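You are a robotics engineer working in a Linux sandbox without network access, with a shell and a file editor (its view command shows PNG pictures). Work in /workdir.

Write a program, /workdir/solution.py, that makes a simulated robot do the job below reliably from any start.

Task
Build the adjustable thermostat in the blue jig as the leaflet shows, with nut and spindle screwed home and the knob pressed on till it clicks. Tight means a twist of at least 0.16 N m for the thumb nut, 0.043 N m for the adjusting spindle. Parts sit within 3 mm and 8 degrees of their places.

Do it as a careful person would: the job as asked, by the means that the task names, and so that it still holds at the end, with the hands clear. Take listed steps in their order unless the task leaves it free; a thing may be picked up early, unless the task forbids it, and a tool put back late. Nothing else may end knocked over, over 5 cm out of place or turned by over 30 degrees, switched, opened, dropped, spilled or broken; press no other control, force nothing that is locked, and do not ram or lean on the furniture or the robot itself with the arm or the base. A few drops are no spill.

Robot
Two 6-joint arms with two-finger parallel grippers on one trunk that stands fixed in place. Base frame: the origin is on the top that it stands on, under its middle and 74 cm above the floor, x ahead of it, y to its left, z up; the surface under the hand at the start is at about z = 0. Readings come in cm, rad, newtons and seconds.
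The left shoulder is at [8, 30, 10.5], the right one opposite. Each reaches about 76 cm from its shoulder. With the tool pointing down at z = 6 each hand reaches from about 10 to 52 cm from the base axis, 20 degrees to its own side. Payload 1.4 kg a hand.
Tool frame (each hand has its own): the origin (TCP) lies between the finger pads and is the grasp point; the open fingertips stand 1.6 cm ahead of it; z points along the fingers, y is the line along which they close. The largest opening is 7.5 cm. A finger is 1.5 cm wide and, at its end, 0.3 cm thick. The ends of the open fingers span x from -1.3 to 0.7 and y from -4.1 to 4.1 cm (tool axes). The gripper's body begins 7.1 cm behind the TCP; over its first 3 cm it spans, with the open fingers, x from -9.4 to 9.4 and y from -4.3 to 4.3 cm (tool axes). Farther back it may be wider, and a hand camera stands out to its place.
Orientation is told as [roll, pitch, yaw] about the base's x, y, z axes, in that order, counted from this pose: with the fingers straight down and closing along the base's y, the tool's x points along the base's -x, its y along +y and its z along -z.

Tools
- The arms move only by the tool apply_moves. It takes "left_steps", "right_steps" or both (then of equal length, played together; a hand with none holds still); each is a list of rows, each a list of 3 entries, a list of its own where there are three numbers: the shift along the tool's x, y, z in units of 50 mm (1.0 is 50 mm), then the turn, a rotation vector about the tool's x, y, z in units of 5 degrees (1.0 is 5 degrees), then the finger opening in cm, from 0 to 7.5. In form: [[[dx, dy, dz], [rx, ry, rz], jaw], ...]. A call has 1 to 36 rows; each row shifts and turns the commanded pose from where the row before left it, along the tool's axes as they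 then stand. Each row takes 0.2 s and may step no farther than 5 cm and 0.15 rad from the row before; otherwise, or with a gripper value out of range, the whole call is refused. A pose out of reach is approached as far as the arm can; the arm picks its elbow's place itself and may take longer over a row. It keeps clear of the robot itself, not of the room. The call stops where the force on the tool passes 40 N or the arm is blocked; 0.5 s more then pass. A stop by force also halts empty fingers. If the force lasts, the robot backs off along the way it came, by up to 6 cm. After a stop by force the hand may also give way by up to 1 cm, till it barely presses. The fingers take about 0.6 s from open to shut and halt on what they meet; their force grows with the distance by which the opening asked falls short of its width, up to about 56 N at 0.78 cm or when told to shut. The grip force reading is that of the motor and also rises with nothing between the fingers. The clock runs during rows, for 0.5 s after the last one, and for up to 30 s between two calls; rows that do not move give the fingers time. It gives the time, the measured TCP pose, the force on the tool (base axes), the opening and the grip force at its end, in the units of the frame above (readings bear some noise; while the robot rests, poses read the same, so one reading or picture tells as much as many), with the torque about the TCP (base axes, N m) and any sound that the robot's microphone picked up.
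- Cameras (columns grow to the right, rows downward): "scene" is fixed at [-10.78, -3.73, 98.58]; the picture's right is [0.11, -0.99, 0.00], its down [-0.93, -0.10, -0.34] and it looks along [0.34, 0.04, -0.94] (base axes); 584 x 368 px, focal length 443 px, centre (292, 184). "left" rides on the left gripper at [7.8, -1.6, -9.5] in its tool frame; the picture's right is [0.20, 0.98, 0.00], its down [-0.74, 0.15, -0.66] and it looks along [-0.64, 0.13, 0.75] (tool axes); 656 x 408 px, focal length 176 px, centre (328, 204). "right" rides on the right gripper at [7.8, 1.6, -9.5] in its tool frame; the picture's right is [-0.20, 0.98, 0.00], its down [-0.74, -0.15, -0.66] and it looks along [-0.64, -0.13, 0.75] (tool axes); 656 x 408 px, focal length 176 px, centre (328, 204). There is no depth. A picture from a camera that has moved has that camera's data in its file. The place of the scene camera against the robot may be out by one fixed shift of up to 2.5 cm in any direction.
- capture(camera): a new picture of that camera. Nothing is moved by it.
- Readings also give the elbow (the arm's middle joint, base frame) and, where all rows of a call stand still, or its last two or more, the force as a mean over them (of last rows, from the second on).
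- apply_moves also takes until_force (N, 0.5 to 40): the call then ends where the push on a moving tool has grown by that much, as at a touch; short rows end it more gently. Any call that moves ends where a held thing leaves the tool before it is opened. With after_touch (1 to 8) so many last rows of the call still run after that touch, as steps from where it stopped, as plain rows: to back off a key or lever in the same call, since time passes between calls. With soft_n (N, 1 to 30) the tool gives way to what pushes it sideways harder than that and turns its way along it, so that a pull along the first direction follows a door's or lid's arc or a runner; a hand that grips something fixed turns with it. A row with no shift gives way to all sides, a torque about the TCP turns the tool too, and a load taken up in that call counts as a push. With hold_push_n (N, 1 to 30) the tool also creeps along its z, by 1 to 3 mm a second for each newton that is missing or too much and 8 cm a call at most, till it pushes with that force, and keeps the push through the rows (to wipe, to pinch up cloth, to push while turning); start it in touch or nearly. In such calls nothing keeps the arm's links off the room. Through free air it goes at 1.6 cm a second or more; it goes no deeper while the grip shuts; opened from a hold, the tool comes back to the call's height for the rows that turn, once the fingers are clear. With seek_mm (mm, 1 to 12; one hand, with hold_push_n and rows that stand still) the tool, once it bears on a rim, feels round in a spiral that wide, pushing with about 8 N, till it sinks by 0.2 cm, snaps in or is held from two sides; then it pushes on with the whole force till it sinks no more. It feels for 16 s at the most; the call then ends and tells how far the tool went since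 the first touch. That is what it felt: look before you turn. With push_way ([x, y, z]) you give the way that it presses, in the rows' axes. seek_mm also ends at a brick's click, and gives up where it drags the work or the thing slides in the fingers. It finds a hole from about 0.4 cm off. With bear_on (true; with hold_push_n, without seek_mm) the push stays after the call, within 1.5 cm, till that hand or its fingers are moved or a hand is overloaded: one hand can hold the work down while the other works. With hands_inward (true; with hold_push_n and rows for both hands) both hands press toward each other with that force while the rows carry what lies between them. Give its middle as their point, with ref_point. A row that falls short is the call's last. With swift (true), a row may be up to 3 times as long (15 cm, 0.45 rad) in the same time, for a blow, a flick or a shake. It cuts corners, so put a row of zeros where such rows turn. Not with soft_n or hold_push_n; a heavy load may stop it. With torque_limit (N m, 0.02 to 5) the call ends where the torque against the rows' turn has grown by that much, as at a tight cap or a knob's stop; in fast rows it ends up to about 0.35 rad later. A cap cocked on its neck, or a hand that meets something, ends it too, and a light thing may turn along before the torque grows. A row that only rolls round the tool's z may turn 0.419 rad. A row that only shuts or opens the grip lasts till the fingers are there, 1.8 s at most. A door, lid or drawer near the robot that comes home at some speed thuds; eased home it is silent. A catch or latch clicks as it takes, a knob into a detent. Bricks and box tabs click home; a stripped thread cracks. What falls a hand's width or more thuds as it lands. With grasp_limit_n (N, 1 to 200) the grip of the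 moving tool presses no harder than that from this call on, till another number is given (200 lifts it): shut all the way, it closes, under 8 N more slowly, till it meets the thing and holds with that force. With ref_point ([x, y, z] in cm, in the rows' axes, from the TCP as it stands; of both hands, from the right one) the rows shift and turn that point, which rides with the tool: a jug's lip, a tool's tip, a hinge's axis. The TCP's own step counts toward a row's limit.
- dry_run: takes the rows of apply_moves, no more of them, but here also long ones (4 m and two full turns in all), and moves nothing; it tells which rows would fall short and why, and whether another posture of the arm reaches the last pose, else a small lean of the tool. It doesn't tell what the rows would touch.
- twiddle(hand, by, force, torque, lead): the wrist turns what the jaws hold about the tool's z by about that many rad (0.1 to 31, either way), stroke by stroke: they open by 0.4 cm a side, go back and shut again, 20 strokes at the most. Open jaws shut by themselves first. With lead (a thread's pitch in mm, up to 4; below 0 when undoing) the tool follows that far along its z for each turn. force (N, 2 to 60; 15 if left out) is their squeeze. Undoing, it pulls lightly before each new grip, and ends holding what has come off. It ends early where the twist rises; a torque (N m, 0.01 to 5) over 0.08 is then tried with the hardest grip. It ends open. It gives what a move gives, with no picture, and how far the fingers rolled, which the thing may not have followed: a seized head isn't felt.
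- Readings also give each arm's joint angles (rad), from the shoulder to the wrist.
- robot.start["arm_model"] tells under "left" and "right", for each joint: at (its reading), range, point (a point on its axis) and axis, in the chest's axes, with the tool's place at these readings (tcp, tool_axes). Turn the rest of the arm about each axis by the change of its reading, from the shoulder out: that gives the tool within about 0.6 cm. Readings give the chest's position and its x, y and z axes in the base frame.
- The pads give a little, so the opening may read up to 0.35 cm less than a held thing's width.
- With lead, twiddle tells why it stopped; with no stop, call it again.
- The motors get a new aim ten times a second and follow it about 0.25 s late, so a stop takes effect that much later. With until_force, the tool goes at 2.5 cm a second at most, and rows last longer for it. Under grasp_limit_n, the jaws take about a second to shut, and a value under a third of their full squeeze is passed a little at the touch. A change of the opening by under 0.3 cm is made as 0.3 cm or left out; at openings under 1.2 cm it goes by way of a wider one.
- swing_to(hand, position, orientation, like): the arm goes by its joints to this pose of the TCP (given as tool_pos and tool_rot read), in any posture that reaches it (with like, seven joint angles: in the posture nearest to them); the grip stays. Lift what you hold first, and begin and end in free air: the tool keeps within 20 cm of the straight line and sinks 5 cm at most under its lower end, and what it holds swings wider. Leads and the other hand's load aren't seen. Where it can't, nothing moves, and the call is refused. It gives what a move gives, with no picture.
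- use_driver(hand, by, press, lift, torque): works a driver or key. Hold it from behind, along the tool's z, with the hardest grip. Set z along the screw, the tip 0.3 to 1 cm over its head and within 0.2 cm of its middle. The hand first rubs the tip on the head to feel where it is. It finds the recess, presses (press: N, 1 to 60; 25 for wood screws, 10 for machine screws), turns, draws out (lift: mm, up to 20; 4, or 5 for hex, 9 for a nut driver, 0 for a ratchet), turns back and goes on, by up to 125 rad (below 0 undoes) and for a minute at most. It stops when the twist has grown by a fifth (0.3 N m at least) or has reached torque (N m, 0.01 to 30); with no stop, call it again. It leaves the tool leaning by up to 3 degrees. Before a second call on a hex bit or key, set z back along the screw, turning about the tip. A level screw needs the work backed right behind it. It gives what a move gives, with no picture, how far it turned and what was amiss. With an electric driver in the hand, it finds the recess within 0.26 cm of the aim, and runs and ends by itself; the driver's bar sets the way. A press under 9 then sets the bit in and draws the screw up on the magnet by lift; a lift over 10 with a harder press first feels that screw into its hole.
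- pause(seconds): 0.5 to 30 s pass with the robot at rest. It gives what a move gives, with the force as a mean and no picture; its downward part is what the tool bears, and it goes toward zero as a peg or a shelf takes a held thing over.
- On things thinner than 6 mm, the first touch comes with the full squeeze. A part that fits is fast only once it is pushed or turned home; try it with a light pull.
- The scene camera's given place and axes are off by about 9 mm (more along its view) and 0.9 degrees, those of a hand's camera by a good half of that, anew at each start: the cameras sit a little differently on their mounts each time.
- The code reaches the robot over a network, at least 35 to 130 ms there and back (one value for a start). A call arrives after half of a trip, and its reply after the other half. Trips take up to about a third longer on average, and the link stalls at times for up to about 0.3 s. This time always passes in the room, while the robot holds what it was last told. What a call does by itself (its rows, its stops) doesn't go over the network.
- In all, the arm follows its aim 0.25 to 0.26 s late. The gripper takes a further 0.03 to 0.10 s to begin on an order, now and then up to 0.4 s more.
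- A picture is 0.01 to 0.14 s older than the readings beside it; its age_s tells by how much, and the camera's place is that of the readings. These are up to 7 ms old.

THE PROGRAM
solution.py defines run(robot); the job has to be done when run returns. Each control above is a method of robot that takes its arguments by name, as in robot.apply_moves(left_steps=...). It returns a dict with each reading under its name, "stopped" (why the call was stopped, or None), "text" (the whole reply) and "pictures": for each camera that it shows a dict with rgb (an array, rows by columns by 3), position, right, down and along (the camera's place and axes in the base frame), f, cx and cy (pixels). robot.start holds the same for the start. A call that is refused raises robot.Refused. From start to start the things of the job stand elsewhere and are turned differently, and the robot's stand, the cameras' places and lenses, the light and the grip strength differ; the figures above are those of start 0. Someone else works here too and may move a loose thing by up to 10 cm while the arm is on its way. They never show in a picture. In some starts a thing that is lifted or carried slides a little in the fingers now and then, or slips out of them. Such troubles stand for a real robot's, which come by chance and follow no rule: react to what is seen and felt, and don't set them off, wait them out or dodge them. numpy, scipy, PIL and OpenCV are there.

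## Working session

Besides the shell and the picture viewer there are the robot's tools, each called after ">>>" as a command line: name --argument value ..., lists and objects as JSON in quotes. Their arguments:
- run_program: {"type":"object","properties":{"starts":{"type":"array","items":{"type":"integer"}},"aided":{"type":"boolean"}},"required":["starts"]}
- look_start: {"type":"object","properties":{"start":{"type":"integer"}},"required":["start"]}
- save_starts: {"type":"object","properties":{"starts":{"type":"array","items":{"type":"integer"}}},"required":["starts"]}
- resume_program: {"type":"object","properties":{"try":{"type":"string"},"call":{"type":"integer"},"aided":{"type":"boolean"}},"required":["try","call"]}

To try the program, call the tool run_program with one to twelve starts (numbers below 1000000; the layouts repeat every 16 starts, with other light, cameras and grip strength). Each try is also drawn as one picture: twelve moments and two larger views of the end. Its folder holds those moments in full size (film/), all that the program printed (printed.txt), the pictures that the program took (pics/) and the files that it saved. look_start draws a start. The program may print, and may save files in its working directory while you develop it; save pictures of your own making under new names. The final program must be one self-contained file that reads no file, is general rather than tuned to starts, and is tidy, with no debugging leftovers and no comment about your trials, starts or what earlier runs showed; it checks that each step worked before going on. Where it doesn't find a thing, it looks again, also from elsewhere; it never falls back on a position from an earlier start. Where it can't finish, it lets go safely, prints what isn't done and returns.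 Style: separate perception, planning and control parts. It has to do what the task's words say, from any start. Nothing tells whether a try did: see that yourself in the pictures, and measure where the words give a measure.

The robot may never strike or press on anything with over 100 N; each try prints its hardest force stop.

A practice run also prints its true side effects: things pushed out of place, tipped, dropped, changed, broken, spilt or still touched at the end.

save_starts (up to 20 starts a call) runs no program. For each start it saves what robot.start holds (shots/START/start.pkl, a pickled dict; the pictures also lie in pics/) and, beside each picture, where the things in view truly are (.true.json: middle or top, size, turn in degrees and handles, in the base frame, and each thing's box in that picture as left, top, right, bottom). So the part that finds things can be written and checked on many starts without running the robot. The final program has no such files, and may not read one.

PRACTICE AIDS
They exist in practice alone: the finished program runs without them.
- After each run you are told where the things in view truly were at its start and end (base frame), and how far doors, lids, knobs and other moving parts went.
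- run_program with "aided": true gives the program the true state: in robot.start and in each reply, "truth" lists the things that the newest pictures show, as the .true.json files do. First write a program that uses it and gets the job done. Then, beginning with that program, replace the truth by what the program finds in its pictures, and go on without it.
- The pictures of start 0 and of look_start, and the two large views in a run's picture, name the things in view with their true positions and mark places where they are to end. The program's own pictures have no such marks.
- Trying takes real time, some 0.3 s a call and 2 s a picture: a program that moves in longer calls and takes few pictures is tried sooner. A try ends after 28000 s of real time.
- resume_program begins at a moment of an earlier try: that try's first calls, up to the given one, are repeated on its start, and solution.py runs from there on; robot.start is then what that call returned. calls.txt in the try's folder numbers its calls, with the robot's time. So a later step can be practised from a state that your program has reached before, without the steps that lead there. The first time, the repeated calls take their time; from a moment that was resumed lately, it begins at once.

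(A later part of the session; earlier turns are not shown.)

View /workdir/v/m.png

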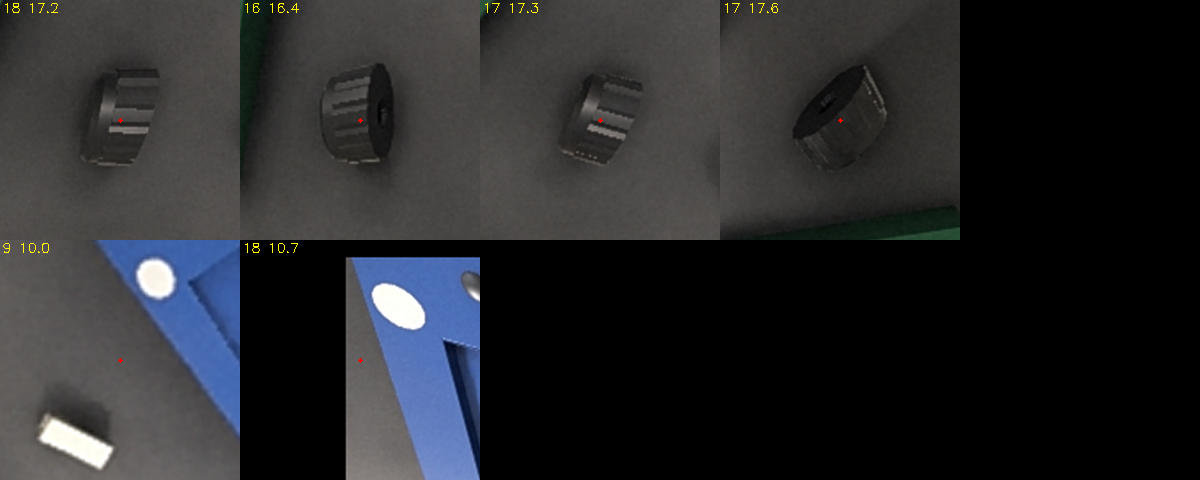

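```bash
cd /workdir && wc -l src/*.py && cat src/i_job.py
```

```text
   301 src/a_geometry.py
   100 src/b_models.py
   437 src/c_fit.py
   336 src/d_find.py
    78 src/e_kinematics.py
   289 src/f_arm.py
   182 src/g_scene.py
   357 src/h_plan.py
   560 src/i_job.py
  2640 total
from h_plan import *
# =============================================================================
# Planning: the job, step by step
# =============================================================================

# Each part goes over or into the mouth of a guide.  Heights count from the bracket's foot: that of the
# part's seat, that at which it is let go, and that at which it is clear of everything.
Step = collections.namedtuple("Step", "name guide mouth seat release clear")
STUD, SLEEVE, SHAFT = (STUD_X, 0, STUD_TOP), (0, 0, 2.08), (0, 0, 4.68)
STEPS = (Step("bracket", "jig", (0, 0, 2.19), 0.0, 0.0, 0.3),
         Step("bimetal", "bracket", STUD, 0.5, 0.95, 4.2),
         Step("pin", "bimetal", (CUP_X, 0, CUP_TOP), 0.67, 0.72, 2.8),
         Step("tube", "bracket", STUD, 0.64, 1.4, 4.2),
         Step("spacer", "tube", SLEEVE, 0.62, 1.5, 4.2),
         Step("copper", "tube", SLEEVE, 1.24, 1.68, 4.2),
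         Step("spacer", "tube", SLEEVE, 1.36, 1.85, 4.2),
         Step("brass", "tube", SLEEVE, 1.98, 2.35, 4.2),
         Step("spacer", "tube", SLEEVE, 2.1, 2.28, 4.2),
         Step("bridge", "bracket", STUD, 2.76, 2.9, 4.2),
         Step("washer", "bracket", STUD, 2.94, 3.4, 4.2),
         Step("nut", "bracket", STUD, 3.58, 3.7, 4.2),
         Step("spindle", "bridge", (BUSH_X, 0, BUSH_TOP), 3.0, 3.05, 4.3),
         Step("ring", "spindle", SHAFT, 5.47, 6.05, 7.2),
         Step("knob", "spindle", SHAFT, 5.87, 6.7, 7.2))
YAW_AIM = {"bracket": 0.007, "bridge": 0.012, "bimetal": 0.012, "copper": 0.02, "brass": 0.02, "tube": 0.025}
SEEN_SEATED = {"washer": 0.43, "knob": 0.5}      # the share of its edges that shows a part on its seat, if not 0.62
OFF_SEAT = np.array([0.2, 0.2, 0.4, 0.2, 0.2, 0.15])      # how a part may hang on its guide
ASIDE = 0.05 * np.array([(0, 0), (0, 0), (1, 0), (-1, 0), (0, 1), (0, -1)])      # aims, one try after the other

# A thread's pitch, the height of its part when home, that of the fingertips over the part's foot, the grip,
# and the twist in N m to be read.  The grip slips before the thread can strip.
Thread = collections.namedtuple("Thread", "pitch home bite grip twist")
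THREADS = {"nut": Thread(0.08, 3.1, 0.5, 40.0, 0.25), "spindle": Thread(0.1, 2.48, 2.22, 26.0, 0.08)}
HOLD_DOWN = 6.0      # keeps the bracket in its pocket against the twist

OVERVIEWS = np.array([(0.45, -0.44, 1.33, 1.39, np.pi / 2, 1.72), (0.18, -0.37, 1.89, 1.42, np.pi / 2, 0.63),
                      (0.14, -0.53, 1.92, 1.39, np.pi / 2, -1.0), (-0.5, -0.44, 1.5, 1.39, np.pi / 2, 0.0)])
GRIP_FORCE = 20.0
ROUGH = np.array([0.12, 0.12, 0.15, 0.03, 0.03, 0.03])
GRIPPING = np.array([0.06, 0.03, 0.05, 0.015, 0.025, 0.025])


class Mishap(Setback):
    """The load has to be gripped anew."""


class Failure(Exception):
    """The job cannot be finished."""


class Job:
    def __init__(self, robot):
        self.scene = Scene(robot)
        self.rig, self.belief, self.planner = self.scene.rig, self.scene.belief, Planner(self.scene)
        self.stack, self.last_seen, self.fallen, self.source = [], {}, set(), None

    # ---- getting about ----

    def go(self, arm, posture):
        for margin in ROUTE_MARGIN * np.array([1.0, 1.0, 0.6, 0.3]):
            route = self.planner.route(arm, posture, margin=margin)
            with contextlib.suppress(Balk):
                if route:
                    return arm.glide(route)
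                way_out = self.planner.way_out(arm)
                if way_out is not None:
                    arm.glide([way_out], pace=1.5)
        raise Setback(f"there is no clear way for the {arm.side} arm")

    def park(self, *arms):
        for arm in sorted(arms, key=lambda arm: -arm.hand.place[2]):
            if np.abs(arm.q - PARKED).max() > 0.1:
                self.go(arm, PARKED)

    def go_over(self, arm, hand, heights):
        """Takes the hand to the first of these heights over the pose that is in easy reach."""
        postures, margins = arm.posture(np.array([raised(hand, height) for height in heights]))
        self.go(arm, postures[np.argmax(np.minimum(margins, 0.06))])

    def go_and_see(self, arm, sights, distances, elevations, **wishes):
        """Takes the arm's camera to where it sees these points, if it can."""
        for _ in range(2):
            route = self.planner.viewpoint(arm, sights, distances, elevations, **wishes)
            with contextlib.suppress(Balk):
                if route:
                    arm.glide(route)
                    return True
        return False

    def rise(self, arm, height):
        """Lifts the hand straight up, at first in fine steps."""
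        start = arm.hand.world
        for lift in (0.35, 0.8):
            arm.settle(arm.hand, raised(start, lift), np.array([0.06, 0.06, 0.2, 0.03, 0.03, 0.03]), 2)
        postures, margins = arm.posture(np.array([raised(start, lift) for lift in np.linspace(0.8, height, 6)]))
        arm.glide([arm.q + postures[max(0, (margins > 0.04).sum() - 1)] - postures[0]], pace=1.0)

    def servo(self, arm, frame, goal, tolerance, watchers, tries=4):
        """Moves and looks in turn till the frame is seen to be at the goal."""
        for _ in range(tries):
            arm.settle(frame, goal(), tolerance)
            self.scene.look(*watchers)
            if (np.abs(miss_of(frame, goal())) < 1.4 * tolerance).all():
                return True
        return False

    # ---- getting to know the table ----

    def calibrate(self, arm):
        """Measures the camera's mount with the fingers held up against the wall."""
        arm.relax()
        arm.glide([arm.q - 0.35 * SHOULDER, PARKED])
        for roll in (0.0, 0.5, -0.5):
            arm.glide([PARKED + roll * WRIST_ROLL])
            fitted = 0
            for gap in (MAX_GAP, 4.0, 1.3):
                arm.open(gap)
                fitted += self.scene.fit_fingers(arm)
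            if fitted > 1:
                return
        raise Setback(f"the {arm.side} camera does not show its fingers")

    def set_up(self):
        for arm in self.rig.arms:
            self.calibrate(arm)
        views = []
        for swing, least_match in ((0.0, 0.8), (-0.2, 0.72), (0.15, 0.64), (-0.1, 0.56)):
            for arm in self.rig.arms:
                for posture in OVERVIEWS:
                    arm.glide([posture + swing * BASE_YAW])
                    views.append(self.scene.keep_view(arm))
                arm.glide([PARKED])
            if self.scene.find_scenery(views, least_match):
                return
        raise Setback("the jig, the board and the rack are not to be seen")

    def open_table(self):
        """The cells in which a part may lie within reach."""
        feet = [arm.foot for arm in self.rig.arms]
        in_reach = np.any([around(foot.place, 54.0) for foot in feet], axis=0)
        standing = footprint([*feet, self.scene.trunk]) | grown(footprint(self.scene.leaflets), 1.5)
        return in_reach & (CELLS[..., 0] > -3) & (CELLS[..., 0] < FAR_EDGE) & ~standing

    def survey(self, area, sharpness, distances, elevations):
        """Takes stills till they show the area with so many pixels to the cm, as far as the arms get."""
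        stills, points, lacking = [], at_level(CELLS, 1.0), area.copy()
        (left, right), across, few = self.rig.arms, CELLS[..., 1], min(10 / CELL ** 2, 0.2 * area.sum())
        for arm, share in ((left, across > -4), (right, across < 12), (left, across > -12)):
            while (lacking & share).any():
                crowd = cv2.GaussianBlur(np.float32(lacking & share), (0, 0), 5 / CELL) * (lacking & share)
                middle = CELLS[np.unravel_index(crowd.argmax(), crowd.shape)]
                sights = points[lacking & around(middle, 12.0)]
                if len(sights) <= few:
                    break
                share = share & ~around(middle, 6.0)
                self.park(self.rig.other(arm))
                if self.go_and_see(arm, sights[::len(sights) // 40 + 1], distances, elevations):
                    stills.append(self.scene.still(arm))
                    lacking &= stills[-1].sample(points)[1] < sharpness
        return stills

    def find_parts(self, names, area, least_score, fallen=False):
        """Looks for these parts in the area, and more closely where it is in doubt."""
        self.park(*self.rig.arms)
        known = self.scene.to_strangers
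        self.scene.to_strangers = known * ~area
        try:
            stills = self.survey(area, 6.0, (18, 27), (0.9, 1.4))
        finally:
            self.scene.to_strangers = known
        for tries_left in (2, 1, 0):
            results = [(name, *self.scene.identify(stills, name, area, least_score, fallen))
                       for name in sorted(names, key=BY_SIZE.index)]
            if not self.stack and len(names) > 1:
                self.scene.note_strangers(stills)
            doubtful = [result for result in results if result[2] and tries_left]
            for name, _, doubts in doubtful:
                for where in doubts:
                    stills += self.survey(around(carry(where, SHAPES[name].middle), 2.0), 8.0, (13, 18), (0.75, 1.15))
            names = [name for name, _, _ in doubtful]
            for part in filter(None, (part for _, part, _ in doubtful)):
                self.scene.parts.remove(part)

    def take_stock(self):
        area = self.open_table() & around(self.scene.fixtures["jig"].place - (0, 8, 0), 40.0)
        self.find_parts([step.name for step in STEPS], area, LIKELY)

    def loose(self, name):
        return next((part for part in self.scene.parts if part.name == name and part not in self.stack), None)

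    def lose(self, part, fallen=True):
        """Notes that the part is no longer where it was believed to be, and whether it may have fallen over."""
        self.scene.parts.remove(part)
        self.last_seen[part.name] = part.middle
        if fallen:
            self.fallen.add(part.name)

    def search(self, name, radius, least_score):
        """Looks for a part that has gone astray around the place where it was last."""
        count, middle = len(self.scene.parts), self.last_seen.get(name, self.foot[:3, 3])
        self.find_parts([name], self.open_table() & around(middle, radius), least_score, name in self.fallen)
        return self.scene.parts[-1] if len(self.scene.parts) > count else None

    def locate(self, name):
        """The loose part of this name, searched for farther and farther if need be."""
        for radius, least_score in ((13.0, LIKELY + 0.1), (100.0, LIKELY), (20.0, LIKELY - 0.1)):
            if radius == 20.0:
                self.fallen.add(name)
            part = self.loose(name) or self.search(name, radius, least_score)
            if part:
                return part
        raise Failure(f"the {name} is nowhere to be seen")

    # ---- places in the thermostat ----

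    def guide(self, step):
        return next(thing for thing in (self.scene.fixtures["jig"], *self.stack) if thing.name == step.guide)

    @property
    def foot(self):
        """The pose of the bracket, or of its place in the jig."""
        return self.stack[0].world if self.stack else self.scene.fixtures["jig"].world @ pose(JIG_FLOOR * UP)

    def mouth(self, step):
        """Where the guide's mouth is, in the bracket's axes."""
        return carry(inverse(self.foot) @ self.guide(step).world, step.mouth)

    def on_guide(self, step, height, aligned=False):
        """The pose of the step's part at this height; `aligned` turns it like the square tube."""
        yaw = wrap(yaw_of(inverse(self.foot) @ self.guide(step).world), np.pi / 2) if step.guide == "tube" else 0.0
        return self.foot @ pose((*self.mouth(step)[:2], height), yaw * aligned)

    def height_of(self, part):
        return carry(inverse(self.foot), part.place)[2]

    # ---- handling ----

    def pick(self, part, way):
        arm, tip = way.arm, Frame(pose(TIP * UP), way.arm.hand)
        arm.open(way.width + SPARE_GAP)
        self.go_over(arm, part.world @ way.hold, (4.0, 3.0, 2.0))
        self.belief.widen(part, spread((0.1, 0.1, 0), 0), np.eye(3))
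        if part.parent is None and self.scene.shown(self.scene.look(arm), part) < 0.45:
            self.lose(part, fallen=False)
            raise Setback(f"the {part.name} is not where it was")
        for height, tolerance in ((1.6, ROUGH), (0.7, ROUGH * [1, 0.5, 1, 1, 1, 1]), (0.0, GRIPPING)):
            self.servo(arm, tip, lambda: raised(part.world @ way.hold @ tip.local, height), tolerance, [arm], 3)
        arm.shut(GRIP_FORCE)
        if abs(arm.gap - way.width + 0.1) > min(0.3, 0.45 * way.width):
            self.lose(part)
            raise Setback(f"the fingers missed the {part.name}")
        self.source = None if part.parent else part.world
        self.take(arm, part, way.hold)
        self.scene.look(arm)
        self.rise(arm, 3.0 if self.source is not None else 5.0)

    def take(self, arm, part, hold):
        """Notes that the part is in the hand, which has squared it up between the pads."""
        twist = twist_between(hold, inverse(part.world) @ arm.hand.world) * [1, 0, 1, 1, 1, 0]
        part.parent, part.local, arm.load = arm.hand, inverse(hold @ pose(twist[:3], twist[3:])), part
        self.belief.reset(part, spread((0.08, 0.02, 0.06), (0.03, 0.03, 0.015)), arm.hand.world[:3, :3])

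    def check_load(self, arm, watchers):
        """Measures anew how the load sits in the fingers."""
        part = arm.load
        self.belief.widen(part, spread((0.03, 0.01, 0.03), (0.01, 0.015, 0.005)), arm.hand.world[:3, :3])
        fit = self.scene.look(*watchers, wary=True)
        if arm.gap < 0.12 or (fit.seen(part, faint=True) > 60 and fit.match(part, faint=True) < 0.42):
            raise Mishap(f"the {part.name} is not in the fingers as it was")

    def set_down(self, arm, goal):
        """Lays the load down at this pose, from which it may topple."""
        part = arm.load
        self.go_over(arm, goal @ inverse(part.local), (3.0, 2.0))
        with contextlib.suppress(Mishap):
            self.check_load(arm, [arm])
        for height in (1.2, 0.5, 0.05):
            self.servo(arm, part, lambda: raised(goal, height), np.array([0.05, 0.05, 0.07, 0.04, 0.04, 0.08]), [arm], 2)
        topples = not is_alike(part.name, goal, draped(part.shape, goal, [t for t in self.scene.things if t is not part]))
        self.let_go(arm, raised(part.world, goal[2, 3] - part.place[2]), 0.15, spare=2.5 if topples else 0.7)
        if topples:
            self.lose(part)
        self.rise(arm, 3.0 + part.shape.box[1, 2] / 2)
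        self.scene.look(arm)

    def let_go(self, arm, where, doubt, parent=None, spare=0.7):
        arm.open(arm.gap + spare)
        self.scene.rest(arm.load, where, doubt, doubt, parent)
        self.belief.widen(arm.load, spread((0, 0, 0.05), (0.02, 0.02, 0)))
        arm.load = None

    def watch(self, arm, sights, hands):
        """Brings the other hand's camera to where it sees these points from the side, while the arm works."""
        other, along = self.rig.other(arm), unit((arm.camera.place - sights.mean(0)) * [1, 1, 0])
        for distances in ((10, 22), (20, 32)):
            if self.go_and_see(other, sights, distances, (0.12, 0.9), company=hands,
                               merit=lambda towards: -0.8 * (towards @ along) ** 2 - 0.4 * towards[:, 2]):
                return [arm, other]
        return [arm]

    def loosen(self, part):
        """Allows for what a touch may have shifted."""
        self.belief.widen(part, spread(0.02, 0.01))
        for thing in self.stack:
            play = 0.03 if thing.name == "tube" else 0.02 if thing is self.stack[-1] else 0.005
            self.belief.widen(thing, spread((0.015, 0.015, 0.004), (0.006, 0.004, play * (thing.name not in ROUND))))

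    def lower(self, arm, step, goal, watchers):
        """Takes the load from just over the guide's mouth down to where it is let go; tells whether it got there."""
        part, entry = arm.load, self.mouth(step)[2]
        rest = entry - 0.3 - step.release
        for height in np.linspace(entry - 0.3, step.release, int(rest / 0.9 + 1.8)) if rest > 0.15 else [step.release]:
            sideways = 0.035 if height > entry - 0.5 else 0.06
            tolerance = np.array([sideways, sideways, 0.07, 0.045, 0.045, 1.3 * YAW_AIM.get(part.name, 0.1)])
            arm.settle(part, goal(height), tolerance, 4)
            self.loosen(part)
            self.scene.look(*watchers)
            if self.height_of(part) > max(height + 0.17, entry - 0.3) or self.height_of(part) > height + 0.4:
                return False
        return True

    def thread_on(self, arm, step, spin):
        """Brings the load over the guide and down along it; gives the arms that watch."""
        part, entry, yaw, aside = arm.load, self.mouth(step)[2], YAW_AIM.get(step.name, 0.1), ASIDE[0]

        def goal(height):
            return self.on_guide(step, height, height > step.release) @ pose((*aside, 0)) @ spin

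        def hand_at(height):
            return goal(height) @ inverse(part.local)
        self.go_over(arm, hand_at(step.clear), (2.5, 1.8, 1.2))
        rim = carry(self.on_guide(step, entry), [(0.5 * np.cos(a), 0.5 * np.sin(a), z) for a in QUARTERS for z in (-0.3, 0.3)])
        low = part.shape.edges[part.shape.edges[:, 2] < 0.65, :3]
        sights = np.vstack([rim, carry(goal(entry + 0.2), low[::len(low) // 12])])
        watchers = self.watch(arm, sights, [hand_at(entry + 0.2), hand_at(step.release)])
        self.scene.look(*watchers)
        rough, fine = np.array([0.07, 0.07, 0.1, 0.018, 0.018, yaw]), np.array([0.025, 0.025, 0.07, 0.035, 0.035, yaw])
        self.servo(arm, part, lambda: goal(step.clear + 0.8), rough, watchers, 1)
        self.check_load(arm, watchers)
        for height in np.arange(step.clear + 0.3, entry + 0.5, -0.9):
            self.servo(arm, part, lambda: goal(height), rough, watchers, 2)
        for aside in ASIDE:
            for tries in (2, 4):
                if self.servo(arm, part, lambda: goal(entry + 0.16), fine, watchers, tries):
                    break
                if self.height_of(part) > entry + 0.6:
                    raise Mishap(f"something is in the way of the {part.name}")
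            if self.lower(arm, step, goal, watchers):
                return watchers
            self.servo(arm, part, lambda: goal(entry + 0.5), rough, watchers, 1)
            self.loosen(part)
            self.check_load(arm, watchers)
        raise Setback(f"the {part.name} does not go onto the {step.guide}")

    def mount(self, arm, step, spin):
        """Threads the load on, after a setback anew with the other hand looking from elsewhere."""
        for tries_left in (2, 1, 0):
            try:
                return self.thread_on(arm, step, spin)
            except Setback as setback:
                if isinstance(setback, Mishap) or arm.gap < 0.12 or not tries_left:
                    raise
                print(f"Trying again to thread the {step.name} on: {setback}.")
            self.park(self.rig.other(arm))
            if self.height_of(arm.load) < step.clear + 0.5:
                self.rise(arm, step.clear + 1.5 - self.height_of(arm.load))

    def press_home(self, arm, step, spin, watchers):
        """Pushes the load on, harder and harder; tells whether it has clicked."""
        part, sounds = arm.load, self.rig.sounds
        sounds.clear()
        arm.shut(200.0)
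        for force in [*range(4, 37, 3)] * 2:
            hand = self.on_guide(step, max(self.height_of(part), step.seat + 0.1) - 0.05) @ spin @ inverse(part.local)
            with contextlib.suppress(Setback):
                arm.push(part.place, force, arm.posture(hand)[0])
            self.loosen(part)
            self.scene.look(*watchers)
            if any("snap" in sound or "click" in sound for sound in sounds):
                arm.relax()
                return True
        arm.relax()
        return False

    def wind(self, arm, thread, commands, idle, stride):
        """Turns the grip along the commands, till the twist has twice been well over the idle readings."""
        taut, row = 0, 1
        while row < len(commands) and taut < 2:
            rows = commands[row:row + stride]
            twist, row = arm.trace(rows), row + stride
            rise = twist - np.median(idle) if idle else 0.0
            taut = taut + 1 if rise > thread.twist else 0
            if rise > 0.5 * thread.twist:
                stride = 1
            else:
                idle.append(twist)
        return taut == 2

    def screw_home(self, part, step):
        thread, width = THREADS[part.name], CONTACTS[part.name][0][3]

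        def hand(lift=0.0):
            return self.on_guide(step, self.height_of(part) + thread.bite + TIP + lift) @ pose(rotation=TOOL_DOWN)
        arm, turns = self.planner.stroke(hand())
        tip, top, idle = Frame(pose(TIP * UP), arm.hand), part.shape.box[1, 2] - thread.bite, []
        self.park(self.rig.other(arm))
        arm.open(width + 1.2)
        self.go_over(arm, hand() @ turns[0], top + np.array([2.0, 1.5, 1.0]))
        for lift in np.arange(top + 0.5, 0.5, -1.0):
            self.servo(arm, tip, lambda: hand(lift) @ turns[0] @ tip.local, ROUGH, [arm], 2)
        for _ in range(20):
            self.servo(arm, tip, lambda: hand() @ turns[0] @ tip.local, GRIPPING * [1, 1.3, 2, 1.7, 1, 4], [arm])
            to_go = self.height_of(part) - thread.home
            arm.shut(thread.grip)
            sinks = np.linspace(0, 0.6 * thread.pitch, len(turns))
            postures = arm.posture(np.array([hand(-sink) @ turned for sink, turned in zip(sinks, turns)]))[0]
            commands = arm.led(postures) + arm.yielding(postures, part.place, HOLD_DOWN)
            tight = self.wind(arm, thread, commands, idle, 2 if to_go < 0.16 else 4 if to_go < 0.3 else 8)
            arm.trace([arm.q - SAG])
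            arm.open(width + 1.2)
            self.scene.rest(part, self.on_guide(step, thread.home + max(to_go - 0.4 * thread.pitch, -0.05)), 0.03, 0, self.stack[0])
            self.belief.widen(part, spread((0, 0, 0.1), (0.02, 0.02, 0)))
            self.loosen(part)
            self.scene.look(arm)
            if tight and self.height_of(part) < thread.home + 0.2:
                self.rise(arm, top + 1.5)
                return True
            row = np.abs(postures[:, 5] - arm.q[5]).argmin()
            arm.trace(arm.led(arm.posture(hand(0.1) @ turns[max(row, 1)::-1])[0]))
            arm.relax()
            self.scene.look(arm)
        raise Setback(f"the {part.name} does not come tight")

    # ---- the steps ----

    def examine(self, part, views, arm):
        """Measures a part near its seat, from more sides if the views will not do; tells how well it shows."""
        seat, enough = part.world, SEEN_SEATED.get(part.name, 0.62)
        sights = carry(seat, part.shape.edges[::len(part.shape.edges) // 20, :3])
        for extra in range(4):
            if extra:
                sides = unit([(view.camera.place - part.middle) * [1, 1, 0] for view in views])
                with contextlib.suppress(Setback):
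                    self.park(self.rig.other(arm))
                self.go_and_see(arm, sights, (8, 13), (0.3, 0.9),
                                merit=lambda towards: -((towards @ sides.T) ** 2).mean(1) - 0.5 * (towards @ sides.T).max(1))
                views = views + self.scene.frozen_views(arm)
            fit = self.scene.measure(part, seat, views)
            if fit.match(part, faint=True) > enough and fit.seen(part, faint=True) > (100 if part.name == "pin" else 50):
                break
        lead = 15 + 0.12 * fit.seen(part, faint=True)
        return self.scene.relocate(part, views, fit, pose(part.middle), OFF_SEAT, lead).match(part, faint=True) / enough

    def check_seat(self, part, step, watchers):
        """Makes sure that the part sits in its place; if not, it counts as loose again."""
        shown = self.examine(part, self.scene.frozen_views(*watchers), watchers[-1])
        if shown < 0.9:
            self.lose(part)
            if self.search(part.name, 13.0, LIKELY + 0.1):
                raise Setback(f"the {part.name} has not stayed on its seat")
            if shown < 0.7:
                raise Setback(f"the {part.name} is not to be seen on its seat")
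            self.scene.parts.append(part)
        miss = twist_between(self.on_guide(step, step.seat), part.world)
        yaw = 0.0 if part.name in (*ROUND, "tube") else miss[5] / (0.055 if part.name == "bimetal" else 0.09)
        if np.abs([*miss[:3] / 0.27, tilt_of(inverse(self.foot) @ part.world) / 0.11, yaw]).max() > 1:
            raise Setback(f"the {part.name} sits askew")

    def fit_part(self, step):
        """Takes the step's part to its seat, by way of the table if one grip will not do; tells whether it is there."""
        part = self.locate(step.name)
        goal, rise = self.on_guide(step, step.release), max(step.clear, STUD_TOP) + 1.0 - step.release
        self.park(*self.rig.arms)
        way, direct = self.planner.move_for(part, goal, rise)
        if not way:
            raise Setback(f"no grip takes the {part.name} to its seat")
        arm, spin = way.arm, inverse(goal) @ way.goal
        self.pick(part, way)
        if not direct:
            self.set_down(arm, way.goal)
            return False
        watchers = self.mount(arm, step, spin)
        loose = step.name == "knob" and not self.press_home(arm, step, spin, watchers)
        self.let_go(arm, self.on_guide(step, step.seat) @ spin, 0.04, self.stack[0] if self.stack else self.scene.fixtures["jig"])
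        with contextlib.suppress(Setback):
            self.rise(arm, rise + 0.5)
        if loose:
            raise Setback("the knob does not click")
        self.check_seat(part, step, watchers)
        self.stack.append(part)
        return True

    def keep_pin(self):
        """Makes sure that the pin still stands in its cup, and sets it in anew if not."""
        pin, step = next(part for part in self.stack if part.name == "pin"), STEPS[2]
        self.stack.remove(pin)
        try:
            self.check_seat(pin, step, sorted(self.rig.arms, key=lambda arm: -np.linalg.norm(arm.foot.place - pin.place)))
            self.stack.append(pin)
        except Setback as setback:
            print(f"Setting the pin in anew: {setback}.")
            self.carry_out(step)

    def free_hands(self):
        """Puts back what a hand still holds, and lifts the hands clear of the work."""
        for arm in self.rig.arms:
            with contextlib.suppress(Setback):
                if arm.load and arm.gap > 0.12:
                    self.rise(arm, 4.5)
                    self.park(self.rig.other(arm))
                    spot = next(self.planner.free_spots(arm.load, np.eye(4), arm.load.place))
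                    self.set_down(arm, pose((*spot[:2, 3], 0), yaw_of(arm.load.world)) if self.source is None else self.source)
            if arm.load:
                self.lose(arm.load)
                arm.load = None
            with contextlib.suppress(Setback):
                if not arm.jaw:
                    arm.open(arm.gap + 0.7)
                if arm.hand.place[2] < 12:
                    self.rise(arm, 4.5)

    def persist(self, what, action):
        """Repeats an action till it works, freeing the hands after each setback."""
        self.planner.whim = 0.0
        for _ in range(9):
            try:
                if action():
                    return
            except Setback as setback:
                print(f"Trying again to {what}: {setback}.")
                self.planner.whim += 0.15
                self.free_hands()
        raise Failure(f"it was not possible to {what}")

    def carry_out(self, step):
        if step.name == "brass":      # the last moment at which the pin can be got at
            self.keep_pin()
        self.persist(f"fit the {step.name}", lambda: self.fit_part(step))
        if step.name in THREADS:
            self.persist(f"screw the {step.name} home", lambda: self.screw_home(self.stack[-1], step))

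    def withdraw(self):
        self.free_hands()
        for arm in self.rig.arms * 2:
            with contextlib.suppress(Setback):
                self.park(arm)


def run(robot):
    job, steps = Job(robot), list(STEPS)
    try:
        job.set_up()
        job.take_stock()
        while steps:
            job.carry_out(steps[0])
            steps.pop(0)
        print("The thermostat is built.")
    except (Setback, Failure) as reason:
        print(f"Stopped, as {reason}. Not done: {', '.join(step.name for step in steps)}.")
    job.withdraw()
```

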